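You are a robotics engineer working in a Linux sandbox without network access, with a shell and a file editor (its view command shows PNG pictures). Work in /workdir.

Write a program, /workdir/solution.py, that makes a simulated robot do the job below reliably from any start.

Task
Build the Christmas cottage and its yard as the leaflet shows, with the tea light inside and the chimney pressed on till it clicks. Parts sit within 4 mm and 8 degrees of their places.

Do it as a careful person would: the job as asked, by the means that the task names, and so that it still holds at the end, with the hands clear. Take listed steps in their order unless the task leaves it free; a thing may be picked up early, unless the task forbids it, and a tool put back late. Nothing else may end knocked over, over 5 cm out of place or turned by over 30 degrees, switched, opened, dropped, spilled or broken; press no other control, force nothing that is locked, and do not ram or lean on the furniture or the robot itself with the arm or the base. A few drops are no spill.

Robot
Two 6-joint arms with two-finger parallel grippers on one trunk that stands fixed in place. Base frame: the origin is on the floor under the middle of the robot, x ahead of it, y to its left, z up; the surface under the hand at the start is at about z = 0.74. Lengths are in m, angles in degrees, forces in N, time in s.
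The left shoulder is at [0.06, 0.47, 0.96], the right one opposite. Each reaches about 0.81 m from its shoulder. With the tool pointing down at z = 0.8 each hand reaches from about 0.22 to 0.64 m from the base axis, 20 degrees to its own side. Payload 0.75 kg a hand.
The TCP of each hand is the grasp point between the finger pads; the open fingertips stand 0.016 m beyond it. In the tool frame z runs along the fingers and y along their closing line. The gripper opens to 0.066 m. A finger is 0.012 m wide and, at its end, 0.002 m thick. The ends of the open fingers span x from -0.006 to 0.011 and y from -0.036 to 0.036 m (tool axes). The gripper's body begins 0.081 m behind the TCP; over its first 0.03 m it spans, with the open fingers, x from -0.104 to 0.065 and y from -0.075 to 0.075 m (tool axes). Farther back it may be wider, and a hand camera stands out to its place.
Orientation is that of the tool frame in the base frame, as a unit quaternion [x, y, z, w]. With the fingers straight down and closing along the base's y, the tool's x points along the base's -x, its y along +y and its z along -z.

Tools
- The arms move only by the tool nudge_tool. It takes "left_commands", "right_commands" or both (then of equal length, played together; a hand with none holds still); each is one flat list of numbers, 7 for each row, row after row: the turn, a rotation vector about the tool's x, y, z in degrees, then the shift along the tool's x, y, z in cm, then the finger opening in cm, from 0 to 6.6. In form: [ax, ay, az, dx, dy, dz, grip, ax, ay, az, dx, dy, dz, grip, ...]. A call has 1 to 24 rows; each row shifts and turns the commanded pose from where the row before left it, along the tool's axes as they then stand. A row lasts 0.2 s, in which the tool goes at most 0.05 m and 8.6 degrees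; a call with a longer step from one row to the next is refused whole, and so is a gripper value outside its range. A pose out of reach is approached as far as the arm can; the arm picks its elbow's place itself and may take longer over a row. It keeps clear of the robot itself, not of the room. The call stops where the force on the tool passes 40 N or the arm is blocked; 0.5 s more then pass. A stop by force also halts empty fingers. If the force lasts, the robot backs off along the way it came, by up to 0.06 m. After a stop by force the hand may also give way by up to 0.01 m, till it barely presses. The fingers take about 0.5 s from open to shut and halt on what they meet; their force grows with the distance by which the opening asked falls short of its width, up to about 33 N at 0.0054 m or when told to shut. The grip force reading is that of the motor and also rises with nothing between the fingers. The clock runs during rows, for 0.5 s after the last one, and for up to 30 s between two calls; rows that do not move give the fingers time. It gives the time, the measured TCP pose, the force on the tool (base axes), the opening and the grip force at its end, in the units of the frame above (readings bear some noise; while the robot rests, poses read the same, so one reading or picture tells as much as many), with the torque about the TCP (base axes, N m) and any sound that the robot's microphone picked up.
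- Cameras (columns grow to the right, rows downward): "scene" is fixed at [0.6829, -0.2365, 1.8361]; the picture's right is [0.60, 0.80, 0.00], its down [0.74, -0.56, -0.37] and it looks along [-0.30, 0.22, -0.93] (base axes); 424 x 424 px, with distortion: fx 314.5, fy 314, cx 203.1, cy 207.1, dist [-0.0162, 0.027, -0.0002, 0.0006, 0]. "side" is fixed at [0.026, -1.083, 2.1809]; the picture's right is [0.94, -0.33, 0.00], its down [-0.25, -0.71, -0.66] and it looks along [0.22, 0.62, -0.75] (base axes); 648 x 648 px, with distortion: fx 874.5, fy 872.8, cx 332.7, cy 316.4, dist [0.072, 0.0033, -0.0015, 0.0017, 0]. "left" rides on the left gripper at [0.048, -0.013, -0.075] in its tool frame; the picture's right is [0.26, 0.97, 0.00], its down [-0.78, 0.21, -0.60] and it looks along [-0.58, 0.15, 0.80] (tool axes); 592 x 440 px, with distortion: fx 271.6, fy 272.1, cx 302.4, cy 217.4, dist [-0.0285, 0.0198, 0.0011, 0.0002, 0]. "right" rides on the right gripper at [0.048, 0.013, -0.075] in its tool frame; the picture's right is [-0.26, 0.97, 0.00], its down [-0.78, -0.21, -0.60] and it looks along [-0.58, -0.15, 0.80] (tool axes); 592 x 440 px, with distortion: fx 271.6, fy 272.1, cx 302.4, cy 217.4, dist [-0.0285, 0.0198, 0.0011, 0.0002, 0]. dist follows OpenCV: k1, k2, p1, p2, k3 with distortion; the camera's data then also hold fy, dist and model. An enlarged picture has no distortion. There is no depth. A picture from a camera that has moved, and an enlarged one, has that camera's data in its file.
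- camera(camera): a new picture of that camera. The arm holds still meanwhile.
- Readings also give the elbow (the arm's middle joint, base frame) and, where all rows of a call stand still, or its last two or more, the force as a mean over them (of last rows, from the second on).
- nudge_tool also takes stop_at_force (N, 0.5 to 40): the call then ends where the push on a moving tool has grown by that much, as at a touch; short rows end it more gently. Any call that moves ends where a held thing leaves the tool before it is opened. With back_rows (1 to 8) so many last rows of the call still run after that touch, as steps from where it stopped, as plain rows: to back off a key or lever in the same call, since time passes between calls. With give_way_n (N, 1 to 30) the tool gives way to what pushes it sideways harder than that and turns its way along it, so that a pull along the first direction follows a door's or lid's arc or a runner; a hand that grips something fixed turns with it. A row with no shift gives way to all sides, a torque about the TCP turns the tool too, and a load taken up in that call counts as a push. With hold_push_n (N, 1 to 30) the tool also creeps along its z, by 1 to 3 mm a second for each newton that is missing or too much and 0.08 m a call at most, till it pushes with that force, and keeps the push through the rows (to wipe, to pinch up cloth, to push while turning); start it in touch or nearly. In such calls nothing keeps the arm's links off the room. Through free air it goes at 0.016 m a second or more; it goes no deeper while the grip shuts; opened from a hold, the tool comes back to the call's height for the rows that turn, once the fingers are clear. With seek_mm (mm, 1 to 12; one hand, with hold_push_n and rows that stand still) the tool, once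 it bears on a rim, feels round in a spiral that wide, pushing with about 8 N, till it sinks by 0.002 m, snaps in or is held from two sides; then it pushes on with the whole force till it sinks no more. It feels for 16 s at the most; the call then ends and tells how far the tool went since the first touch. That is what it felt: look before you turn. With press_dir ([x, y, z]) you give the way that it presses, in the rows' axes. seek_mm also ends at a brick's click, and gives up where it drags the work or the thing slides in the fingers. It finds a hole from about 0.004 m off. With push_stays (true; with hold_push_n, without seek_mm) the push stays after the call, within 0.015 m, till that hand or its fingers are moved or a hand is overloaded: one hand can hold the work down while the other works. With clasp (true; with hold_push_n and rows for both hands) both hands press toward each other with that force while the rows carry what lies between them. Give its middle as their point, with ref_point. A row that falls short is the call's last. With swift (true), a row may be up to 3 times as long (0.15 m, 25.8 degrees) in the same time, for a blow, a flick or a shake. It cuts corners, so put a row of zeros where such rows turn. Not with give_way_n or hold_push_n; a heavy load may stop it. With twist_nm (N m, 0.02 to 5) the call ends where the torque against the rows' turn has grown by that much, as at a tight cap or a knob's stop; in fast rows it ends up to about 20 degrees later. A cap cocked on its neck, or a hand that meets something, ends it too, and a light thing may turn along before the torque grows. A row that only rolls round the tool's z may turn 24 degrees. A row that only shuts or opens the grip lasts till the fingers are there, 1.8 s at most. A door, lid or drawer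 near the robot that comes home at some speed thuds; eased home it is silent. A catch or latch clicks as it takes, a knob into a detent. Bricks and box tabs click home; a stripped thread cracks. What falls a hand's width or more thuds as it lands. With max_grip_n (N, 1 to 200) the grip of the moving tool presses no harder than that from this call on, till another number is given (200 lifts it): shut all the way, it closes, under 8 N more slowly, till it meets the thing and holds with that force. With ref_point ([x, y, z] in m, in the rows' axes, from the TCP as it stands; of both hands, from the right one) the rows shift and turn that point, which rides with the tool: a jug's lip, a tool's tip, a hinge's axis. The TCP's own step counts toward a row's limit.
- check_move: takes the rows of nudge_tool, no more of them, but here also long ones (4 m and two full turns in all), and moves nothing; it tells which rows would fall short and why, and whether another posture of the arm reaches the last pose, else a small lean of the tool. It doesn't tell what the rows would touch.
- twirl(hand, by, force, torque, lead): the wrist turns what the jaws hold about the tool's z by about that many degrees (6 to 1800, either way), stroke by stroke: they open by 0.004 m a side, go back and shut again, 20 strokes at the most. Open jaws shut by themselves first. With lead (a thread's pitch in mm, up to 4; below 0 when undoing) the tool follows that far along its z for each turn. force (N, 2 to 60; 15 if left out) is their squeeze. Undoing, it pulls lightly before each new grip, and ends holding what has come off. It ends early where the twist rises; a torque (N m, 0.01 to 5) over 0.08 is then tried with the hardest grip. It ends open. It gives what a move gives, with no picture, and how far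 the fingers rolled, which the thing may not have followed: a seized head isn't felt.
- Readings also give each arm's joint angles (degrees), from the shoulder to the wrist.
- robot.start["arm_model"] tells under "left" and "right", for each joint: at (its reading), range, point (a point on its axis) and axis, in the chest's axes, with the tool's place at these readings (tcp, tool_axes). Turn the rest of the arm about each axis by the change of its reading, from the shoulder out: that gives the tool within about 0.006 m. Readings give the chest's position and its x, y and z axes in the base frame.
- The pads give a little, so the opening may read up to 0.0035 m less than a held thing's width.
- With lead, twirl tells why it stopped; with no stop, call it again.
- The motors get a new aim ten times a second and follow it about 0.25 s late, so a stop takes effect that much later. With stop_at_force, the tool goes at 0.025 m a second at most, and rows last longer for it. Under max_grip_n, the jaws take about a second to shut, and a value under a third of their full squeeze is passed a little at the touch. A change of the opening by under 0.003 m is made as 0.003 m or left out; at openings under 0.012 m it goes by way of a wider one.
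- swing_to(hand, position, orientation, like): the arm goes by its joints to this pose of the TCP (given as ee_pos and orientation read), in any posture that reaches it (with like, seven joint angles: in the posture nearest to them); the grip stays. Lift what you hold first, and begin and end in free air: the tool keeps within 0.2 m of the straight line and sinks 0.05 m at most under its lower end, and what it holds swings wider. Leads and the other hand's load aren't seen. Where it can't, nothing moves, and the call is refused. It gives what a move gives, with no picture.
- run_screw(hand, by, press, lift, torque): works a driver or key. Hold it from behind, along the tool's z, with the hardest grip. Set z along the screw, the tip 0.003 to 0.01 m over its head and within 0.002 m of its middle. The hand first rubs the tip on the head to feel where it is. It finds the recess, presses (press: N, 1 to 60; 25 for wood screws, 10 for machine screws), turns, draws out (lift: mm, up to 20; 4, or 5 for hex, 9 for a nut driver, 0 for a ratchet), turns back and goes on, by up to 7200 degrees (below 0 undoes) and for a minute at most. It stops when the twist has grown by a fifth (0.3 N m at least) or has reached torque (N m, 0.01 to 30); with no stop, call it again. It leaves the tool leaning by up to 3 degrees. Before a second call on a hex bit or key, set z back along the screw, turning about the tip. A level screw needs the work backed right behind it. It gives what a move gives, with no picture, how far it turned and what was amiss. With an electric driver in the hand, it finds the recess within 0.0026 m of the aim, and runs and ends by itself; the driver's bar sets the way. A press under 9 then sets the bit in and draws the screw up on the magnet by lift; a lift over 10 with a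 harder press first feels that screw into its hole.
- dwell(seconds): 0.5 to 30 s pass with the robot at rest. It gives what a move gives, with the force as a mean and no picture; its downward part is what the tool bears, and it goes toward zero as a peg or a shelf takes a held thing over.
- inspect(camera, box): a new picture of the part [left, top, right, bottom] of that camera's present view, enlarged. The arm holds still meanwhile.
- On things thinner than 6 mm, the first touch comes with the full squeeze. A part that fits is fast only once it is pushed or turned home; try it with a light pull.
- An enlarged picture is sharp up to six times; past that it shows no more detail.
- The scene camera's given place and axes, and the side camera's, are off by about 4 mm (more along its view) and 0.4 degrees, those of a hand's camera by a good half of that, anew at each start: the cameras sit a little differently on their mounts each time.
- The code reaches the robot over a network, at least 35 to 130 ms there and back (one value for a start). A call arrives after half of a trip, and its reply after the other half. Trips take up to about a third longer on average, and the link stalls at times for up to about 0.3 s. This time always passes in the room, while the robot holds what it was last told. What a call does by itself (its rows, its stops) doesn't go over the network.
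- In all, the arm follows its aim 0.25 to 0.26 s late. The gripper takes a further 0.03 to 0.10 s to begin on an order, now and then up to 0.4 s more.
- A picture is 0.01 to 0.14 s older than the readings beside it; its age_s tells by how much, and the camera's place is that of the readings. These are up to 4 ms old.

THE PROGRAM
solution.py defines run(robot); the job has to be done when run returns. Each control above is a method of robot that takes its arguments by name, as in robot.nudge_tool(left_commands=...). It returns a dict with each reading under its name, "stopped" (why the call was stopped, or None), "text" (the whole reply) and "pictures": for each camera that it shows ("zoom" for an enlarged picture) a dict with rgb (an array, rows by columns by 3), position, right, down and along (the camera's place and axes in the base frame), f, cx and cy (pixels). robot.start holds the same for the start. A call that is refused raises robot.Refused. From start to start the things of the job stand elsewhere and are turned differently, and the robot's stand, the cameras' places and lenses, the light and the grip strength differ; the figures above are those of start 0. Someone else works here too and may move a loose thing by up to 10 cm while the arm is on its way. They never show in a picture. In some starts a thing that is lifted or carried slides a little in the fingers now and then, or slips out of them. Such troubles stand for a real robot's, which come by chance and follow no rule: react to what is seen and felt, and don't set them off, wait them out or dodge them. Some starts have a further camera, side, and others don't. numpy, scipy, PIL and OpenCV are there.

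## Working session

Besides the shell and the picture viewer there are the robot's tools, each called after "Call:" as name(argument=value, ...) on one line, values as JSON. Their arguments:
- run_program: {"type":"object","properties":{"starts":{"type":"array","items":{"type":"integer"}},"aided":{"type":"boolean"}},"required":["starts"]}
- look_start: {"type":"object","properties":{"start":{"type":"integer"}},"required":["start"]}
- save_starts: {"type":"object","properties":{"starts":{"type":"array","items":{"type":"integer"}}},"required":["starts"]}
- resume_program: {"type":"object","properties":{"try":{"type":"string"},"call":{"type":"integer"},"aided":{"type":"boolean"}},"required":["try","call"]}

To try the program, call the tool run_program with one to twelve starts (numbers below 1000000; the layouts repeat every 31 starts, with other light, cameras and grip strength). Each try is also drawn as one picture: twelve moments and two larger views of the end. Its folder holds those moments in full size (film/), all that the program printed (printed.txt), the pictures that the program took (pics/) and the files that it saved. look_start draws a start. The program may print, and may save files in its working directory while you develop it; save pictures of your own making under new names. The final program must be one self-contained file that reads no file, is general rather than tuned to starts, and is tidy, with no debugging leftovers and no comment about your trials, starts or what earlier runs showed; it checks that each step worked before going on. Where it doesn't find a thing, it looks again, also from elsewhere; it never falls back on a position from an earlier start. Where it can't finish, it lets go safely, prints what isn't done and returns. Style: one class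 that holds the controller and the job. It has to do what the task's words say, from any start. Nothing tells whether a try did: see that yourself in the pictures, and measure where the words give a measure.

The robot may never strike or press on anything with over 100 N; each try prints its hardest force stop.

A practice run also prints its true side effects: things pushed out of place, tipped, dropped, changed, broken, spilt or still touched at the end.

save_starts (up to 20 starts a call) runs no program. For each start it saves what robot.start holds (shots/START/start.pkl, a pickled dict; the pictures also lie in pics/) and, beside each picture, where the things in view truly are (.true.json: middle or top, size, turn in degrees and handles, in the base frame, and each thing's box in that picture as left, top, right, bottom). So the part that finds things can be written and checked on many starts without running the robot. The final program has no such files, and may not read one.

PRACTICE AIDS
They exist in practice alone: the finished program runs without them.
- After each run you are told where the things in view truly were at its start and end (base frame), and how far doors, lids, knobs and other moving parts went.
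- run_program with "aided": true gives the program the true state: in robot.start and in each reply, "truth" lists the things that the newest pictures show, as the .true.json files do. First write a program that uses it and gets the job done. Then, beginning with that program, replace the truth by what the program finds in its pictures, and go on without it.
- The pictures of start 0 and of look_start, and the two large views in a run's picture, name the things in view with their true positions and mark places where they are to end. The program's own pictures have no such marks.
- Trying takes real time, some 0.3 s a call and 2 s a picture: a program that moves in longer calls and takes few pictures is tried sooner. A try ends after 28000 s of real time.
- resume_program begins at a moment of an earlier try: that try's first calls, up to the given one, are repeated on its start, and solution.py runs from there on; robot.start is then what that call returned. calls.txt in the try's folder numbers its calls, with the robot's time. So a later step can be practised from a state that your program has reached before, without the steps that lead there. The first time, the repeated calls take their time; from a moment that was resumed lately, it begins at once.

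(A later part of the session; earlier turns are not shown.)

```bash
cd /workdir && cat src/d_control.py
```

```text
# ---------------------------------------------------------------- the controller and the job

SAG = np.array([[0, 1.45, 0.45, 0, 0.1, 0], [0, 2, 1, 0, 0, 0]]) * DEG                  # at half a metre's reach, and per metre
PLAY = np.array([[0.16, 1.25, 0.4, 0.04, 0.15, 0.12], [0, 1.5, 0.3, 0, 0, 0]]) * DEG  # half the dead band, likewise
BREAKAWAY = np.array([0.15, 0.1, 0.3, 0.3, 0.4, 0.3]) * DEG                           # the step that takes up all the play
SCATTER = np.array([0.05, 0.17, 0.3, 0.1, 0.18, 0.1]) * DEG                           # of the lag, from move to move
STIFFNESS = np.array([43, 265, 227, 10, 37, 10])                                      # N m per radian
OFFSETS, STAND, LOCAL, MOUNT = (slice(start, start + 6) for start in range(0, 24, 6))
LOCAL_SPREAD = spread_of(1.0, 0.22)
ARM_SPREAD = linalg.block_diag(np.diag((np.array([1, 1, 1, 3, 2.5, 3]) * DEG) ** 2),
                               spread_of(5, 0.4), LOCAL_SPREAD, spread_of(2.5, 0.25))
ARM_DOUBT = 0.02 * ARM_SPREAD * (np.arange(24) < MOUNT.start)
SEATED = spread_of((0.6, 0.6, 0.3), (0.7, 0.7, 1.5))
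ROUGHLY = spread_of((12, 12, 0.4), (0.05, 0.05, 4))
WIDE, FULL_SQUEEZE = 0.066, 200
TABLE_TOP = 0.74
FINEST = 0.28 * MM                                            # the size of a pixel past which enlarging is of no use
PADS = np.array([3, 0, 8]) * MM                               # the middle of the pads, in the tool frame
TABLE_GRID = np.stack(np.meshgrid(np.arange(0.1, 1.0, 0.005), np.arange(-0.9, 0.9, 0.005), [TABLE_TOP]), -1)[:, :, 0]
OUTLOOKS = [(0.45, 0.28, 0.42, 55, 12), (0.38, 0.16, 0.32, 70, 40), (0.57, 0.2, 0.34, 58, 30),  # x, y, distance, angles
            (0.38, 0.45, 0.33, 70, 0), (0.62, 0.42, 0.35, 58, 0)]
BENCH = fixture(box("hand", (-300, 165), (-620, 620), (790, 836), False))             # on which the arms stand
NOWHERE = flat(0, 0, -5000)
HANDOVER_COST, STOPOVER_COST, MAKESHIFT_COST = 5, 5, 5
FLAT_FOOTED = ("tea light", "chimney", "roof")
PANELS = ("gable", "window wall", "door wall")
TRIES = 5
TOW_FORCE = 9
ATTITUDES = Rotation.from_quat(np.random.default_rng(0).normal(size=(3000, 4))).as_matrix()


def grip_pose(point, depth, spin, tilt):
    """The tool's pose with a point that far from its fingertips. A positive tilt lowers the hand's camera."""
    rotation = turn(Z * spin * DEG) @ turn(-Y * tilt * DEG) @ DOWN
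    return pose(rotation, point - rotation @ [PADS[0], 0, 0.017 - depth])


def swivelled(tool, angles):
    """The tool's pose turned about its pads, by a rotation vector in its own axes and in degrees."""
    return tool @ pose(turn(angles * DEG), PADS) @ pose(None, -PADS)


def eye_pose(arm, target, distance, elevation, azimuth):
    """The tool's pose from which its camera sees a target past the fingers."""
    sight = turn(Z * azimuth * DEG) @ turn(Y * elevation * DEG) @ X
    rotation = turn(Z * (azimuth - 15 * SIDE[arm.hand]) * DEG) @ turn(Y * (elevation - 68) * DEG) @ DOWN
    return pose(rotation, target - sight * distance - rotation @ arm.lens[:3, 3])


def part(kind, entry, holds, turns, spins=(0, 180), play=8, gentle=None, ends=()):
    """How a kind of part is handled, from millimetres and degrees.

    entry: how far over its seat it begins to go in; holds: where it may be taken, each as x, z, its width there,
    the distance from the fingertips and a cost; turns: in how many ways round it fits; spins: from which
    sides it can be taken; play: the room that is left to each open finger; gentle: by their numbers, the squeeze
    for holds that are frail, or on a cone that would be squeezed out; ends: holds from its top to its foot, for
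    when it lies, each as z, its length there and the distance from the fingertips.
    """
    tilts = [sign * tilt for tilt in (10, 20, 30, 38, 45, 52, 60, 75, 90, 105, 120, 135, 150) for sign in (1, -1)] + [0]
    ways = [(grip_pose(np.array([x, 0, z]) * MM, depth * MM, spin, tilt), width, cost + ((tilt - 15) / 35) ** 2, rank)
            for rank, (x, z, width, depth, cost) in enumerate(holds) for spin in ((0,) if turns > 4 else spins) for tilt in tilts]
    ways += [(pose(turn(X * side * DEG), Z * z * MM) @ grip_pose(Z * abs(tilt) / 14 * MM, depth * MM, spin, tilt), width, 5, len(holds))
             for z, width, depth in ends for spin in (0, 180)
             for side, tilt in ([(90, 0)] if turns > 4 else product((90, -90), (0, 20, -20, 40, -40)))]
    grips = [Record(pose=tool, width=width * MM, opening=min((width + 2 * play) * MM, WIDE), cost=cost, rank=rank,
                    squeeze=(gentle or {}).get(rank, FULL_SQUEEZE), lean=0)
             for tool, width, cost, rank in ways if gap(fingers(tool, (width + 4) * MM), [thing(kind, np.eye(4))], MM) > 0]
    return Record(kind=kind, entry=entry * MM, grips=sorted(grips, key=lambda grip: grip.cost), turns=turns, round=turns > 4)


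def altered(record, **changes):
    return Record(**{**vars(record), **changes})


PARTS = {handling.kind: handling for handling in (
    part("post", 15, [(0, 58, 18, 13, 0), (0, 25, 18, 3, 1)], 1, spins=(0, 90, 180, 270)),
    part("gable", 70, [(0, 88, 4, 13, 0), (-20, 68, 4, 9, 1), (20, 68, 4, 9, 1)], 2),
    part("window wall", 70, [(0, 60, 4, 13, 0), *[(x, 62, 4, 9, 1) for x in (-30, 30, -16, 16)]], 2),
    part("door wall", 70, [(0, 63, 4, 13, 0), *[(x, 62, 4, 9, 1) for x in (-30, 30, -16, 16)]], 2),
    part("roof", 12, [(0, 55, 14, 6, 0), (-35, 55, 14, 6, 1), (35, 55, 14, 6, 1)], 2),
    part("fence", 12, [(0, 23, 6, 13, 0), (-28, 25, 9, 9, 1), (28, 25, 9, 9, 1)], 2, ends=[(18, 32, 2)]),
    part("tea light", 5, [(0, 13.5, 38, 5, 0), (0, 9, 38, 9, 1)], 24, play=7, gentle={0: 12, 1: 12}),
    part("chimney", 12, [(0, 28.5, 21, 7, 0), (0, 13, 17, 5, 1), (0, 6, 17, 5, 1)], 24, ends=[(15.5, 31, 4)]),
    part("green tree", 12, [(0, 20, 41, 7, 0), (0, 64, 25, 9, 0), (0, 88, 15, 8, 1.5), (0, 4, 22, 6, 2)], 24,
         play=9, gentle={1: 10, 2: 10}),
    part("red tree", 12, [(0, 20, 37, 7, 0), (0, 52, 25, 9, 0), (0, 71, 15, 8, 1.5), (0, 4, 22, 6, 2)], 24,
         play=9, gentle={1: 8, 2: 8}),
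    part("pink tree", 12, [(0, 20, 33, 7, 0), (0, 40, 25, 9, 0), (0, 58, 14, 6, 5), (0, 4, 22, 6, 2)], 24,
         play=9, gentle={1: 5, 2: 5}),
    part("snowman", 12, [(0, 39, 23, 10, 0), (0, 15, 32, 8, 1), (0, 52, 22, 8, 1)], 24),
    part("lamp", 12, [(0, 76, 19, 11, 0), (0, 7, 15, 5, 1), (0, 38, 5.4, 9, 1)], 24))}
BOARDS = ("base", "board", "rack")
STOCK = {
    "rack": [*[(f"post {index + 1}", "post", (x, -110)) for index, x in enumerate((98, 32, -34, -100))],
             ("gable 1", "gable", (-85, 10)), ("gable 2", "gable", (-85, 85)),
             ("door wall", "door wall", (-65, -50)), ("window wall", "window wall", (65, -50))],
    "board": [("snowman", "snowman", BOARD_HOLES["snowman"]), ("lamp", "lamp", BOARD_HOLES["lamp"]),
              ("fence 1", "fence", (75, -50)), ("fence 2", "fence", (75, -105))],
}
LOOSE = ("roof", "green tree", "pink tree", "red tree", "tea light", "chimney")
LEAFLET = [                                                   # picture by picture: each part, on what it goes, and where
    [(f"post {index + 1}", "base", flat(x, y, 0, 90 * index)) for index, (x, y) in enumerate(SOCKETS)],
    [("tea light", "base", flat(0, 35))],
    [("gable 1", "base", flat(53, 35, 0, 90)), ("gable 2", "base", flat(-53, 35, 0, 90))],
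    [("window wall", "base", flat(0, 72))],
    [("door wall", "base", flat(0, -2))],
    [("roof", "base", flat(0, 35, 62))],
    [("chimney", "roof", flat(0, 0, 60.5))],
    [(name, "base", flat(*YARD_HOLES[name])) for name in ("green tree", "pink tree", "red tree")],
    [(name, "base", flat(*YARD_HOLES[name])) for name in ("snowman", "lamp")],
    [("fence 1", "base", flat(-58, -86)), ("fence 2", "base", flat(58, -86))],
]
STEPS = sum(LEAFLET, [])


def stances(kind):
    """The ways in which a thing may rest: rotations, and for each how deep it sits in a hole."""
    if kind in BOARDS + ("roof",):
        ways = [(yaw, tilt, 0, 0) for yaw in range(0, 360, 10) for tilt in ((0, 12) if kind == "roof" else (0,))]
    else:
        spins, sink = ((0,) if PARTS[kind].round else (0, 90, 180, 270)), -SHAPES[kind].skin[:, 2].min()
        ways = [(yaw, tilt, spin, 0) for yaw in range(0, 360, 20) for tilt in (45, 90, 104, 135) for spin in spins]
        ways += [(yaw, tilt, 0, depth) for yaw in range(0, 360, 360 if PARTS[kind].round else 15)
                 for tilt, depth in ((0, 0), (0, sink), (180, 0))]
    ways = np.array(ways, float)
    return Rotation.from_euler("ZXZ", ways[:, :3], degrees=True).as_matrix(), ways[:, 3]


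def ways_round(frame, turns):
    """The poses that a part with that much symmetry can't be told from; a round one's first has its y axis level."""
    start = np.arctan2(frame[2, 1], frame[2, 0]) / DEG if turns > 4 else 0
    return [frame @ flat(0, 0, 0, start + 360 * index / turns) for index in range(turns)]


def tipping(first, second):
    """The twist from one pose to another, apart from any turn about their z axes."""
    return np.r_[second[:3, 3] - first[:3, 3], turn_of(tip_over(first[:3, 2], second[:3, 2]))]


def difference(kind, first, second):
    """The twist from one pose of a thing to another, apart from what its symmetry hides."""
    if kind in PARTS and PARTS[kind].round:
        return tipping(first, second)
    return min((twist_between(frame, second) for frame in ways_round(first, PARTS[kind].turns if kind in PARTS else 1)), key=norm)


def backed(tool, distance):
    return shifted(tool, -distance * tool[:3, 2])


def on_edge(item, rotation):
    """The pose of a thing that is turned like this and just touches the plane z = 0."""
    return pose(rotation, -Z * (item.shape.skin @ rotation[2]).min())


class Trouble(Exception):
    """A step did not work."""


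class Builder:
    """Keeps one joint estimate of the arms' errors and of all things' poses, and builds the kit by it."""

    def __init__(self, robot):
        self.robot, self.spread, self.things, self.fixed, self.arms = robot, np.zeros((0, 0)), {}, [], {}
        self.moment, self.clicked, self.rack_home = 0, False, None
        for hand in SIDE:
            self.arms[hand] = Record(hand=hand, slot=self.allot(ARM_SPREAD), error=np.zeros(24), joints=None, grip=WIDE, load=None)
        self.scene = Record(slot=self.allot(spread_of(6, 0.4)), error=np.zeros(6))
        self.read(robot.start)
        for hand, arm in self.arms.items():
            self.restart(arm)
            arm.lens = inverse(tool_at(hand, arm.joints)) @ view_of(robot.start["pictures"][hand]).pose

    # ------------------------------------------------------------ the estimate

    def allot(self, spread):
        start = len(self.spread)
        self.spread = linalg.block_diag(self.spread, spread)
        return slice(start, len(self.spread))

    def add(self, name, kind, frame, spread, parent=None):
        item = self.things[name] = thing(kind, frame, name)
        item.slot, item.holder, item.sure, item.done, item.faults = self.allot(spread), None, parent is not None, False, []
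        self.put(item, frame, spread, parent)
        return item

    def rebind(self, item, slopes, spread):
        """From now on the item's error is these slopes times the other errors, plus one of its own."""
        rows = slopes @ self.spread
        self.spread[item.slot], self.spread[:, item.slot] = rows, rows.T
        self.spread[item.slot, item.slot] = rows @ slopes.T + spread

    def put(self, item, frame, spread, parent=None):
        """Notes that the item stands there, as far as its parent stands where it is thought to."""
        self.rebind(item, self.slopes(parent, frame[:3, 3]), spread)
        item.pose, item.parent = frame, parent

    def loosen(self, item, spread):
        """Allows for a move of the item, and with it of all that stands on it."""
        slopes = np.zeros((len(self.spread), 6))
        for other in self.things.values():
            carrier = other
            while carrier and carrier is not item:
                carrier = carrier.parent
            if carrier:
                slopes[other.slot] = lever(other.pose[:3, 3] - item.pose[:3, 3])
        self.spread += slopes @ spread @ slopes.T

    def slopes(self, body, point):
        """How the errors move a thing, an arm's tool or nothing, as a twist at that point."""
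        result = np.zeros((6, len(self.spread)))
        if body is None:
            return result
        if hasattr(body, "hand"):
            _, points, axes = chain(body.hand, body.joints + body.error[OFFSETS])
            result[:, body.slot.start:body.slot.start + 18] = np.c_[
                np.c_[np.cross(axes, point - points), axes].T, lever(point - points[0]), lever(point - body.tool[:3, 3])]
            return result
        result = self.slopes(body.holder, point)
        if body.slot:
            result[:, body.slot] = lever(point - body.pose[:3, 3]) @ both(body.holder.tool[:3, :3] if body.holder else np.eye(3))
        return result

    def camera_slopes(self, shot, point):
        result = self.slopes(shot.arm, point)
        reach = lever(point - shot.views[0].pose[:3, 3])
        if shot.arm:
            result[:, shot.arm.slot.stop - 6:shot.arm.slot.stop] = reach @ both(shot.arm.tool[:3, :3])
        else:
            result[:, self.scene.slot] = reach
        return result

    def correct(self, slopes, expected, change, left):
        """Takes in a measurement: it changed something that had covariance `expected`, and `left` remains."""
        gain = self.spread @ slopes.T @ np.linalg.inv(expected)
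        self.spread -= gain @ (expected - left) @ gain.T
        self.spread = (self.spread + self.spread.T) / 2
        change = gain @ change
        for body in [*self.arms.values(), self.scene]:
            body.error = body.error + change[body.slot]
        for item in self.things.values():
            if not item.holder:
                item.pose = twisted(item.pose, change[item.slot])
            elif PARTS[item.kind].round or item.kind == "post":   # the flat pads tell a post's turn better than pictures do
                item.hold = twisted(item.hold, tipping(item.hold, twisted(item.hold, change[item.slot])))
            else:
                item.hold = twisted(item.hold, change[item.slot])
        self.refresh()

    def stand(self, arm):
        foot = pose(None, shoulder(arm.hand))
        return twisted(foot, arm.error[STAND]) @ inverse(foot)

    def true_tool(self, arm, joints):
        return twisted(self.stand(arm) @ tool_at(arm.hand, joints + arm.error[OFFSETS]), arm.error[LOCAL])

    def joints_to(self, arm, tool):
        """What the joints read when the tool truly is there, or None where it can't be."""
        joints = joints_for(arm.hand, inverse(self.stand(arm)) @ twisted(tool, -arm.error[LOCAL]))
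        return None if joints is None else joints - arm.error[OFFSETS]

    def refresh(self):
        for arm in self.arms.values():
            arm.tool = self.true_tool(arm, arm.joints)
            if arm.load:
                arm.load.pose = arm.tool @ arm.load.hold

    def note_joints(self, arm, reading):
        """Takes in a pose reading. What was known of the arm's local error fades as it moves on."""
        joints = joints_for(arm.hand, reading)
        if arm.joints is not None:
            keep = np.exp(-norm(joints - arm.joints) / 0.8)
            local = slice(arm.slot.start + LOCAL.start, arm.slot.start + LOCAL.stop)
            arm.error[LOCAL] *= keep
            self.spread[local] *= keep
            self.spread[:, local] *= keep
            self.spread[local, local] += (1 - keep ** 2) * LOCAL_SPREAD
        arm.joints = joints

    def read(self, reply):
        for hand, arm in self.arms.items():
            self.note_joints(arm, pose(Rotation.from_quat(reply[hand + "_orientation"]).as_matrix(), reply[hand + "_ee_pos"]))
            arm.opening = reply[hand + "_opening"]
        self.moment += 1
        self.clicked |= any(sound in reply["text"] for sound in ("snap", "click"))
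        self.refresh()
        return reply

    # ------------------------------------------------------------ looking

    def shoot(self, camera, box=None):
        reply = self.robot.inspect(camera=camera, box=box) if box else self.robot.camera(camera=camera)
        view = view_of(reply["pictures"]["zoom" if box else camera])
        shot = Record(camera=camera, arm=self.arms.get(camera), views=[view], given=view.pose, moment=self.moment)
        if shot.arm:
            self.note_joints(shot.arm, view.pose @ inverse(shot.arm.lens))
            self.refresh()
        return self.aimed(shot)

    def aimed(self, shot):
        """Gives the shot's views the camera's pose and the hands' poses as they are now thought to have been."""
        for view in shot.views:
            if not shot.arm:
                view.pose = twisted(shot.given, self.scene.error)
            if shot.moment == self.moment:
                view.hands = [piece for arm in self.arms.values() for piece in (
                    fingers(arm.tool, arm.opening) if arm is shot.arm else arm_things(arm.hand, arm.tool, arm.opening))]
                if shot.arm:
                    view.pose = shot.arm.tool @ twisted(shot.arm.lens, shot.arm.error[MOUNT])
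        return shot

    def enlarge(self, shot, points):
        """Adds an enlarged picture of those points to the shot."""
        view = shot.views[0]
        pixels = np.clip(project(view, points), 0, view.size - 1)
        finest = FINEST * view.focal[0] / norm(points.mean(0) - view.pose[:3, 3])
        size = view.size * np.clip(((np.ptp(pixels, axis=0) + 24) / view.size).max(), np.clip(finest, 1 / 6, 1), 1)
        corner = np.clip((pixels.min(0) + pixels.max(0) - size) / 2, 0, view.size - size)
        shot.views += self.shoot(shot.camera, [int(edge) for edge in (*corner, *(corner + size))]).views
        return self.aimed(shot)

    def others(self, *spared):
        """The room and all things but these."""
        return [item for item in [*self.things.values(), *self.fixed] if not any(item is other for other in spared)]

    def fit(self, shot, targets, others=None):
        """Finds the edges of some things in the shot, near where they are expected."""
        others, views = others or self.others(*targets), self.aimed(shot).views
        slopes = np.vstack([self.slopes(item, item.pose[:3, 3]) - self.camera_slopes(shot, item.pose[:3, 3])
                            for item in targets])
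        expected = slopes @ self.spread @ slopes.T + np.kron(np.eye(len(targets)), spread_of(0.15, 0.1))
        start = search(views[0], others, targets, expected)
        start = align(views[:1], others, targets, expected, start, (7, 4)).change
        result = align(views, others, targets, expected, start, (5, 2.5) if len(views) > 1 else (2.5,))
        return altered(result, slopes=slopes, expected=expected, share=(result.found + 4) / (result.seen + 4),
                       overall=(result.found.sum() + 15) / (result.seen.sum() + 20))

    def refit(self, shot, targets, result):
        """After a poor fit: tries with more doubt, and keeps that doubt if it gives a good one.

        Where two boards are amiss alike, the arm is to blame.
        """
        boards = sum(seen > 30 for item, seen in zip(targets, result.seen) if item.kind in BOARDS)
        for blame in (False, True)[:2 if shot.arm and boards > 1 else 1]:
            spread = self.spread.copy()
            self.doubt()
            if blame:
                self.spread[shot.arm.slot, shot.arm.slot] += 15 * ARM_DOUBT
            wider = self.fit(shot, targets)
            if wider.overall > max(result.overall + 0.1, 0.8):
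                return wider
            self.spread = spread
        return result

    def observe(self, shot, targets, others=None):
        """Corrects the estimate by the things that show where expected; gives the share of their edges that is found.

        For an arm that is still little known, only a clear fit counts.
        """
        result, turns = self.fit(shot, targets, others), self.slopes(shot.arm, 0 * Z)[3:]
        least = 0.78 if self.fixed and np.trace(turns @ self.spread @ turns.T) > (1.5 * DEG) ** 2 else 0
        if self.fixed and result.overall < 0.75:
            result = self.refit(shot, targets, result)
        shares, whole = {}, result.seen.sum()
        while True:
            shares.update({item.name: share for item, share, seen in zip(targets, result.share, result.seen) if seen >= 12})
            amiss = result.share < 0.48
            if not amiss.any() and result.found.sum() >= max(15, 0.35 * whole) and result.overall > least:
                self.correct(result.slopes, result.expected, result.change, result.spread)
                self.aimed(shot)
                return shares
            targets = [item for item, bad, seen in zip(targets, amiss, result.seen) if amiss.any() and seen and not bad]
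            if not targets:
                return dict.fromkeys(shares, 0)
            result = self.fit(shot, targets, others)

    def observe_all(self, shots, targets=None):
        """Observes some things, or all whose poses are known, in each shot; gives each one's best share."""
        found = [self.observe(shot, targets or [item for item in self.things.values() if item.sure]) for shot in shots]
        return {name: max(shares.get(name, 0) for shares in found) for name in set().union(*found)}

    def calibrate(self, arm):
        """Finds how the hand's camera sits, from the open fingertips in its picture."""
        shot = self.shoot(arm.hand)
        shot.moment, shot.views[0].hands = None, []
        tips = [thing(kind, arm.tool @ pose(None, side * Y * arm.opening / 2))
                for kind, side in (("fingertip", 1), ("other fingertip", -1))]
        for tip in tips:
            tip.holder, tip.slot = arm, None
        self.observe(shot, tips, [thing("backdrop", arm.tool)])

    # ------------------------------------------------------------ moving

    def send(self, arm, aims, rest=0, **options):
        """Plays one row for each of these joint aims, then some that stand still."""
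        rows = []
        for joints in aims:
            step = inverse(arm.command) @ tool_at(arm.hand, joints)
            rows.append(np.round(np.r_[turn_of(step[:3, :3]) / DEG, step[:3, 3] * 100], 2))
            arm.command, arm.aim = arm.command @ pose(turn(rows[-1][:3] * DEG), rows[-1][3:] / 100), joints
        rows = [[*map(float, row), round(arm.grip * 100, 2)] for row in rows + [np.zeros(6)] * rest]
        for start in range(0, len(rows), 24):
            reply = self.read(self.robot.nudge_tool(**{arm.hand + "_commands": sum(rows[start:start + 24], [])}, **options))
            if reply["stopped"]:
                self.restart(arm)
                break
        for other in self.arms.values():
            if other.load and other.opening < 1 * MM:
                item = self.unload(other, spread_of(20, 20))
                item.faults.append(item.grip.rank)
                item.sure, item.pose = False, pose(item.pose[:3, :3], [*item.pose[:2, 3], TABLE_TOP])
                raise Trouble(f"the {item.name} slipped out of the fingers")
        return reply

    def unload(self, arm, spread, parent=None):
        item = arm.load
        item.holder = arm.load = None
        self.put(item, item.pose, spread, parent)
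        return item

    def restart(self, arm):
        """At the start and after a stop, the robot's command is about where the tool is."""
        arm.aim, arm.command = arm.joints, tool_at(arm.hand, arm.joints)
        arm.bias, arm.doubt, arm.synced = np.zeros(6), np.full(6, DEG ** 2), False

    def swing(self, arm, goal):
        """Takes the arm through free air to a pose, after which the robot's command is exactly known."""
        joints = joints_for(arm.hand, goal)
        self.read(self.robot.swing_to(hand=arm.hand, position=goal[:3, 3].tolist(), like=np.insert(joints / DEG, 2, 0).tolist(),
                                      orientation=Rotation.from_matrix(goal[:3, :3]).as_quat().tolist()))
        arm.aim, arm.command, arm.bias, arm.synced = joints, goal, np.zeros(6), True

    def follow(self, arm, path, pace=0.035, rest=1, free=True, **options):
        """Takes the joints' readings along a path, making up for their sag and play; in free air it learns the rest."""
        aims, aim, last, first = [], arm.aim, arm.joints, arm.joints
        for joints in path:
            reach = [1, norm((chain(arm.hand, joints)[1][4] - shoulder(arm.hand))[:2]) - 0.5]
            way = np.clip((joints - last) / BREAKAWAY, -1, 1)
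            goal = joints - arm.bias - reach @ SAG + way * (reach @ PLAY)
            step = twist_between(tool_at(arm.hand, aim), tool_at(arm.hand, goal))
            count = int(max(norm(step[:3]) / pace, norm(step[3:]) / (7 * DEG), norm(goal - aim) / (12 * DEG))) + 1
            aims += [aim + (goal - aim) * (index + 1) / count for index in range(count)]
            aim, last = goal, joints
        reply = self.send(arm, aims, rest, **options)
        if free and not reply["stopped"]:
            arm.doubt += (0.2 * SCATTER) ** 2 + 4 * SCATTER ** 2 * min(norm(last - first), 1)
            gain = arm.doubt / (arm.doubt + SCATTER ** 2 + ((1 - np.abs(way)) * (reach @ PLAY)) ** 2)
            arm.bias, arm.doubt = arm.bias + gain * (arm.joints - last), arm.doubt * (1 - gain)
        return reply

    def line(self, arm, start, goal, pace=0.03):
        """The joints' readings along a straight line of the tool."""
        step = twist_between(start, goal)
        count = int(max(norm(step[:3]) / pace, norm(step[3:]) / (6.5 * DEG))) + 1
        path = [self.joints_to(arm, between(start, goal, (index + 1) / count)) for index in range(count)]
        if any(joints is None for joints in path):
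            raise Trouble("a place is out of reach")
        return path

    def move(self, arm, goal, pace=0.03, **options):
        return self.follow(arm, self.line(arm, arm.tool, goal, pace), pace * 1.15, **options)

    def press(self, arm, start, force, shift):
        """Bears down with about that force more than at the aim `start` with a shift, and with none sideways."""
        tool, points, axes = chain(arm.hand, arm.joints)
        start = start + np.linalg.solve(np.c_[np.cross(axes, tool[:3, 3] - points), axes].T, np.r_[shift, 0 * Z])
        goal = start - force * np.cross(axes, carry(tool, PADS) - points)[:, 2] / STIFFNESS
        count = int(norm(twist_between(arm.command, tool_at(arm.hand, goal))[:3]) / 0.005) + 1
        return self.send(arm, [arm.aim + (goal - arm.aim) * (index + 1) / count for index in range(count)], 1)

    def set_grip(self, arm, opening, **options):
        arm.grip = float(np.clip(opening, 0, WIDE))
        return self.send(arm, [], 3, **options)
```

```bash
cd /workdir && cat src/e_plan.py
```

```text
    # ------------------------------------------------------------ planning ways

    def partner(self, arm):
        return next(other for other in self.arms.values() if other is not arm)

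    def strain(self, arm, tool):
        """How awkward a posture is: infinite where the arm can't take it."""
        joints = self.joints_to(arm, tool)
        if joints is None or np.any(joints < JOINT_LOW) or np.any(joints > JOINT_HIGH):
            return np.inf
        _, _, elbow, _, wrist, _ = joints / DEG
        return (max(55 - elbow, 0) / 20) ** 2 + (max(35 - wrist, 0) / 20) ** 2

    def bulk(self, arm, tool):
        """The arm with its load, were its tool there."""
        load = [thing(arm.load.kind, tool @ arm.load.hold)] if arm.load else []
        return arm_things(arm.hand, tool, max(arm.opening, arm.grip)) + load

    def obstacles(self, arm):
        other = self.partner(arm)
        return self.others(arm.load) + arm_things(other.hand, other.tool, other.opening)

    def passable(self, arm, path, margin):
        """Whether a path keeps a margin from everything; near its ends the margin is less."""
        obstacles, tools = self.obstacles(arm), [self.true_tool(arm, joints) for joints in path]
        gone = np.cumsum([0] + [norm(twist_between(*pair) * [1, 1, 1, 0.12, 0.12, 0.12]) for pair in pairwise(tools)])
        ends = [max(gap(self.bulk(arm, tool), obstacles, margin), 0) - 3 * MM for tool in (tools[0], tools[-1])]
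        needed = np.minimum(margin, np.minimum(ends[0] + 8 * margin * gone, ends[1] + 8 * margin * (gone[-1] - gone)))
        return all(gap(self.bulk(arm, tool), obstacles, need) >= need for tool, need in zip(tools, needed) if need > 0)

    def raised(self, arm, path, height):
        """A path led on up to a height, drawn in toward the shoulder as far as the reach demands."""
        tool, path = self.true_tool(arm, path[-1]), list(path)
        inward = unit((shoulder(arm.hand) - tool[:3, 3]) * [1, 1, 0])
        while tool[2, 3] < height:
            options = [shifted(tool, 0.02 * Z + inward * step) for step in np.arange(0, 0.05, 0.004)]
            tool = next((option for option in options if self.strain(arm, option) < np.inf), None)
            if tool is None:
                break
            path.append(self.joints_to(arm, tool))
        return path

    def exits(self, arm, tool, margin):
        """Short straight paths from a pose to where the arm can rise freely; the last of them stays where it is."""
        for shift in [0 * Z] + [distance * way for distance in (0.03, 0.06, 0.1) for way in (-tool[:3, 2], -X, X, -Y, Y)]:
            stages = [shifted(tool, share * shift) for share in np.linspace(0, 1, 1 + round(norm(shift) / 0.01))]
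            if all(self.strain(arm, stage) < np.inf for stage in stages[1:]):
                path = [self.joints_to(arm, stage) for stage in stages]
                if self.passable(arm, self.raised(arm, path, stages[-1][2, 3] + 0.09), margin):
                    yield path
        yield [self.joints_to(arm, tool)]

    def route(self, arm, goal, margin):
        """A free path of the joints to a pose of the tool, or None."""
        def joined(first, second):
            for detour, height in product(([], [self.joints_to(arm, self.rest_pose(arm))]), (0, 0.88, 0.93, 0.98, 1.03, 1.08)):
                path, last = self.raised(arm, first, height), self.raised(arm, second, height)[::-1]
                for joints in detour + last[:1]:
                    span = joints - path[-1]
                    count = int(max(norm(span[:3]) / (3 * DEG), norm(span[3:]) / (6 * DEG))) + 1
                    path += [path[-1] + span * (index + 1) / count for index in range(count)]
                if self.passable(arm, path + last[1:], margin):
                    return path[1:] + last[1:]
            return None

        path = joined([arm.joints], [self.joints_to(arm, goal)])
        for ends in () if path else product(islice(self.exits(arm, arm.tool, margin), 2), islice(self.exits(arm, goal, margin), 1)):
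            path = path or joined(*ends)
        return path

    def rest_pose(self, arm):
        return pose(DOWN, [0.25, 0.36 * SIDE[arm.hand], 1.04])

    def travel(self, arm, goal, alone=False, room=()):
        """Takes the tool to a pose. The other arm makes way if it is near the path, or near these further poses."""
        if self.joints_to(arm, goal) is None:
            raise Trouble("a place is out of reach")
        other = self.partner(arm)
        path = self.route(arm, goal, 0.025)
        if not alone and (not path or any(gap(self.bulk(arm, tool), self.bulk(other, other.tool), 0.03) < 0.03
                                          for tool in (goal, *room))):
            if not self.withdraw(other) and self.withdraw(arm):
                self.withdraw(other)
            path = self.route(arm, goal, 0.025)
        for margin in (0.02, 0.012, 0.005):
            path = path or self.route(arm, goal, margin)
        if not path:
            raise Trouble("there is no free way")
        if self.follow(arm, path, rest=2)["stopped"]:
            raise Trouble("the arm was stopped on its way")

    def withdraw(self, arm):
        """Takes an arm out of the way; tells whether that worked."""
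        with suppress(Trouble):
            self.travel(arm, self.rest_pose(arm), alone=True)
            return True
        return False

    def settle(self, arm, goal, slack, tries=4):
        """Corrects the tool till its pads are within some slack of their goal."""
        for _ in range(tries):
            error = lever(arm.tool[:3, :3] @ PADS) @ twist_between(arm.tool, goal)
            if norm(error[:3]) < slack and norm(error[3:]) < 1.5 * DEG:
                break
            self.move(arm, goal)

    def viewpoints(self, arm, items, target, distance, axis=None, busy=(), elevation=35):
        """Poses from which a hand sees some things, if it can be along a level axis, each with its cost."""
        rows = np.vstack([np.c_[carry(item.pose, item.shape.patches[::4, :3]), item.shape.patches[::4, 3:6] @ item.pose[:3, :3].T]
                          for item in items])
        choices, views = [], []
        for azimuth in range(0, 360, 15):
            askew = 0 if axis is None else 2 * (1 - abs(turn(Z * azimuth * DEG)[:, 0] @ unit(axis * [1, 1, 0])))
            for slope in (25, 35, 47, 60):
                for scale in (1, 1.3, 1.6, 2):
                    tool = eye_pose(arm, target, distance * scale, slope, azimuth)
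                    choices.append((self.strain(arm, tool) + askew + ((slope - elevation) / 35) ** 2 + 2 * (scale - 1), tool))
        others = self.others(*map(self.things.get, {item.name for item in items})) + list(busy)
        for cost, tool in sorted(choices, key=lambda choice: choice[0]):
            if cost >= min([view.cost + 1.5 for view in views] + [12]):
                break
            if gap(arm_things(arm.hand, tool, WIDE), others + items, 0.03) >= 0.03:
                eye = (tool @ arm.lens)[:3, 3]
                rays = rows[:, :3] - eye
                weight = np.maximum(-(unit(rays) * rows[:, 3:]).sum(1), 0) / (0.02 + norm(rows[:, :3] - target))
                hidden = np.average(cast(others, eye, unit(rays))[0] < norm(rays) - 2 * MM, weights=weight + 1e-12)
                views.append(Record(arm=arm, tool=tool, cost=cost + 6 * hidden))
        return views

    def watch_from(self, views, alone=False):
        """Takes a hand to the best of these viewpoints to which there is a way. Gives its arm, or None."""
        for view in sorted(views, key=lambda view: view.cost)[:8]:
            if not alone or self.route(view.arm, view.tool, 0.02):
                view.arm.grip = WIDE
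                self.travel(view.arm, view.tool, alone)
                return view.arm
        return None

    # ------------------------------------------------------------ planning grips

    def held_grip(self, item):
        return altered(item.grip, pose=inverse(item.hold))

    def easiest(self, arm, item, frames, grip, rise, bound=12):
        """Of several poses of a part, the one that is easiest to reach with this grip, as a link of a plan, or None.

        Where the open fingers have no room, a narrower opening is tried.
        """
        obstacles, best = self.others(item), None
        tools = [(frame, frame @ grip.pose) for frame in frames]
        choices = [(self.strain(arm, tool) + (1 + tool[2, 2]) + 4 * tool[2, 1] ** 2, frame, tool)
                   for frame, tool in tools if tool[2, 2] < (0.2 if item.holder else 0.05) and abs(tool[2, 1]) < 0.5]
        for effort, frame, tool in sorted(choices, key=lambda choice: choice[0]):
            if effort >= bound:
                break
            effort += self.strain(arm, shifted(tool, rise * Z))
            for cost, opening in ((effort, grip.opening), (effort + 1, grip.width + 9 * MM), (effort + 4, grip.width + 4.5 * MM)):
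                for height in (0.003 if item.holder else 0, 0.015, 0.04):
                    if cost < bound:
                        pieces = arm_things(arm.hand, shifted(tool, height * Z), opening)
                        far = gap(pieces[2:], obstacles + [moved(item, frame)], 0.03)
                        near = min(gap(pieces[:2], obstacles, 0.007), 2 * gap(pieces[:2], [moved(item, frame)], 0.004)) if far > 0.008 else 0
                        cost += (1 - near / 0.007) ** 2 + 2 * (1 - far / 0.03) ** 2 if near > 0.001 else np.inf
                if cost < bound:
                    bound, best = cost, Record(arm=arm, grip=grip, frame=frame, opening=opening, cost=cost)
        return best

    def makeshift(self, item, frames, grips):
        """For a part that no proper grip reaches: a link with one that leans as little as can be, or None.

        What stands in a hole or in clips bears little of that.
        """
        best, most = Record(cost=16, grip=None), 5 if item.parent else 25
        grips = [altered(grip, pose=swivelled(grip.pose, lean * X + tilt * Y), lean=lean, cost=MAKESHIFT_COST + grip.cost + (lean / 12) ** 2)
                 for grip, lean, tilt in product(grips, range(-most, most + 1, 5), (0, 5, -5))]
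        for grip, arm in product(sorted(grips, key=lambda grip: grip.cost), self.arms.values()):
            link = grip.cost < best.cost and self.easiest(arm, item, frames, grip, 0.04, best.cost - grip.cost)
            best = altered(link, cost=link.cost + grip.cost) if link else best
        return best.grip and best

    def free_places(self, item, around, margin):
        """Upright poses of a part on level ground and away from other things, those nearest to a point first."""
        table, supports = self.fixed[0].shape.solids[0], self.supports()
        places, rim = TABLE_GRID[::4, ::4].reshape(-1, 3), item.shape.radius + margin / 2
        places = places[np.all((places > table.low + rim)[:, :2] & (places < table.high - rim)[:, :2], 1)]
        heights = ground(supports, places[:, None] + lattice((X, 1), (Y, 1)) * item.shape.radius)
        places = np.c_[places[:, :2], heights[:, 0]][np.ptp(heights, axis=1) < MM]
        for place in places[np.argsort(norm(places[:, :2] - around[:2]))]:
            probe = [moved(item, pose(None, place + (0.004 - item.shape.skin[:, 2].min()) * Z))]
            if gap(probe, supports, 0.003) >= 0.003 and gap(probe, self.others(item, *supports), margin) >= margin:
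                yield shifted(probe[0].pose, -0.004 * Z)

    def stopovers(self, item):
        """Where a part can be stood to be taken anew, on level ground or in a free hole.

        Gives what bears it, its pose, and the slant at which it is put down: the squat tea light rights itself.
        """
        if item.kind in FLAT_FOOTED:
            spots = [carry(self.things["base"].pose, -0.06 * Y), [0.3, -0.05], [0.3, 0.05], [0.42, 0], [0.36, -0.25], [0.36, 0.25]]
            frames = [frame for around in spots for frame in islice(self.free_places(item, np.array(around), 0.02), 1)]
            return [(None, frame, slant) for slant in ((0, 15, 30) if item.kind == "tea light" else (0,)) for frame in frames]
        holes = [(self.things[name], self.things[name].pose @ flat(*spot)) for name, spots in
                 (("base", YARD_HOLES), ("board", BOARD_HOLES)) for spot in spots.values() if item.kind in spots]
        return [(board, frame, 0) for board, frame in holes if norm(frame[:3, 3] - item.pose[:3, 3]) > 0.01
                and gap([moved(item, frame)], self.others(item, board, self.fixed[0]), 0.005) >= 0.005]

    def meeting(self, item, giver, taker):
        """How one hand can pass a part to the other: the cost, the part's pose and both grips, or None."""
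        def hand(link, grip, back, opening):
            pieces = arm_things(link.arm.hand, backed(grip, back), opening)
            return pieces[:3] + pieces[4:]

        second, choices = taker.grip.pose, []
        for spin in range(0, 360, 30 if PARTS[item.kind].round else 360):
            first = flat(0, 0, 0, spin) @ giver.grip.pose
            room = 0.015 * (first[:3, 2] @ second[:3, 2] < 0.55)
            for back in (0, 0.015, 0.035):
                if room > 0.004:
                    room = gap(hand(giver, first, 0, giver.grip.width), hand(taker, second, back, taker.grip.opening), room)
                if room > 0.004:
                    room = gap(hand(giver, first, back, giver.grip.opening), hand(taker, second, 0, taker.grip.width), room)
            if room > 0.004:
                choices.append((4 * (1 - room / 0.015) ** 2, first))
        best, obstacles = None, self.others(item)
        for cramp, first in sorted(choices, key=lambda choice: choice[0])[:3]:
            pairs = ((giver.arm, first), (taker.arm, second))
            merit = sum(ATTITUDES @ grip[:3, 2] @ [0.25, -0.5 * SIDE[arm.hand], -0.83] for arm, grip in pairs)
            for attitude in ATTITUDES[np.argsort(-merit)[:25]]:
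                for place in ((0.33, 0, 1.0), (0.28, 0, 0.93), (0.4, 0, 1.05), (0.33, -0.15, 0.98), (0.33, 0.15, 1.02)):
                    frame = pose(attitude, place - attitude @ item.shape.middle)
                    cost = cramp + sum(self.strain(arm, backed(frame @ grip, back)) for arm, grip in pairs for back in (0, 0.06))
                    if cost < (best.cost - 0.1 if best else np.inf):
                        bodies = [arm_things(arm.hand, frame @ grip, WIDE) for arm, grip in pairs]
                        if (gap(bodies[0] + bodies[1] + [moved(item, frame)], obstacles, 0.03) >= 0.03
                                and gap(bodies[0][2:], bodies[1][2:], 0.025) >= 0.025):
                            best = Record(cost=cost, frame=frame, hold=inverse(first), grip=taker.grip)
        return best

    def plan(self, item, goals, rise, final=True):
        """The next step in taking a part to one of some poses, or None.

        That is one grip for the whole way, or the first of some grips by the hands in turn, or a grip with which
        the part is stood somewhere else and taken anew. A hold that is gentle or has failed counts as worse.
        Unless the goal is final, any last grip will do.
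        """
        def risk(grip):
            return (10 / grip.squeeze) ** 2 + 1.5 * item.faults.count(grip.rank)

        kind, arms, care = PARTS[item.kind], list(self.arms.values()), 1 if final else 0.1
        grips = sorted((altered(grip, cost=grip.cost + risk(grip)) for grip in kind.grips), key=lambda grip: grip.cost)
        held = item.holder and Record(arm=item.holder, cost=0, grip=self.held_grip(item))
        choices = [(arm, grip) for grip in grips for arm in arms]
        source = Record(frames=ways_round(item.pose, kind.turns if kind.round else 1), rise=0.04, links={})
        goal, meetings = Record(frames=goals, rise=rise, links={}), {}

        def link(place, arm, grip):
            if held and place is source:
                return held
            if (arm.hand, id(grip)) not in place.links:
                place.links[arm.hand, id(grip)] = self.easiest(arm, item, place.frames, grip, place.rise)
            return place.links[arm.hand, id(grip)]

        def direct(first, second, weight, best):
            for arm, grip in [(held.arm, held.grip)] if held and first is source else choices:
                cost = weight * grip.cost
                start = cost < best.cost and link(first, arm, grip)
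                end = start and cost + start.cost < best.cost and link(second, arm, grip)
                if end and cost + start.cost + end.cost < best.cost:
                    best = Record(start=start, end=end, meeting=None, stopover=False, cost=cost + start.cost + end.cost)
            return best

        def passing(giver, taker):
            if (id(giver), id(taker)) not in meetings:
                meetings[id(giver), id(taker)] = self.meeting(item, giver, taker)
            return meetings[id(giver), id(taker)]

        def varied(links):
            holds = {}
            for each in sorted(links, key=lambda each: each.cost + each.grip.cost):
                holds.setdefault((each.arm.hand, each.grip.rank), []).append(each)
            return [each for alike in holds.values() for each in alike[:3]]

        best = direct(source, goal, care, Record(start=None, cost=np.inf))
        if best.start and (held or best.cost < HANDOVER_COST + 1):
            return best
        starts = [held] if held else list(filter(None, (link(source, *choice) for choice in choices)))
        ends = list(filter(None, (link(goal, *choice) for choice in choices)))
        if not starts:
            start = ends and self.makeshift(item, source.frames, [
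                altered(grip, cost=risk(grip)) for grip in grips] if kind.round else grips)
            return Record(start=start) if start else None
        for board, frame, slant in self.stopovers(item) if ends and final else ():
            stop, toll = Record(frames=ways_round(frame, 12), rise=0.04, links={}), STOPOVER_COST + 2 * bool(board) + slant / 10
            tilts = [on_edge(item, turn(Y * sign * slant * DEG)) for sign in (1, -1)]
            landing = Record(frames=[way @ tilt for way in stop.frames for tilt in tilts], rise=0.04, links={}) if slant else stop
            there = direct(source, landing, 1 if board else 0.2, Record(start=None, cost=best.cost - toll))
            onward = there.start and direct(stop, goal, care, Record(start=None, cost=best.cost - toll - there.cost))
            if onward and onward.start:
                best = altered(there, stopover=True, board=board, cost=toll + there.cost + onward.cost)
        chains = [(start, end) for start in starts for end in ends if start.arm is not end.arm]
        aids = {arm.hand: [Record(arm=self.partner(arm), grip=grip) for grip in grips if abs(grip.pose[2, 2]) < 0.6]
                for arm in arms}
        chains += [(start, aid, end) for start, end in product(starts, varied(ends))
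                   if start.arm is end.arm for aid in aids[start.arm.hand]]
        costs = [links[0].cost + sum(HANDOVER_COST + risk(giver.grip) for giver in links[:-1]) + links[-1].cost
                 + care * links[-1].grip.cost for links in chains]
        for cost, links in sorted(zip(costs, chains), key=lambda chain: chain[0]):
            if cost > best.cost - (0.5 if len(links) == 2 else 3) or len(meetings) > 3000:
                break
            for taker, giver in pairwise(links[::-1]):
                cost = cost + passing(giver, taker).cost if cost < best.cost and passing(giver, taker) else np.inf
            if cost < best.cost:
                best = Record(start=links[0], end=links[-1], meeting=passing(*links[:2]), stopover=False, cost=cost)
        return best if best.start else None
```

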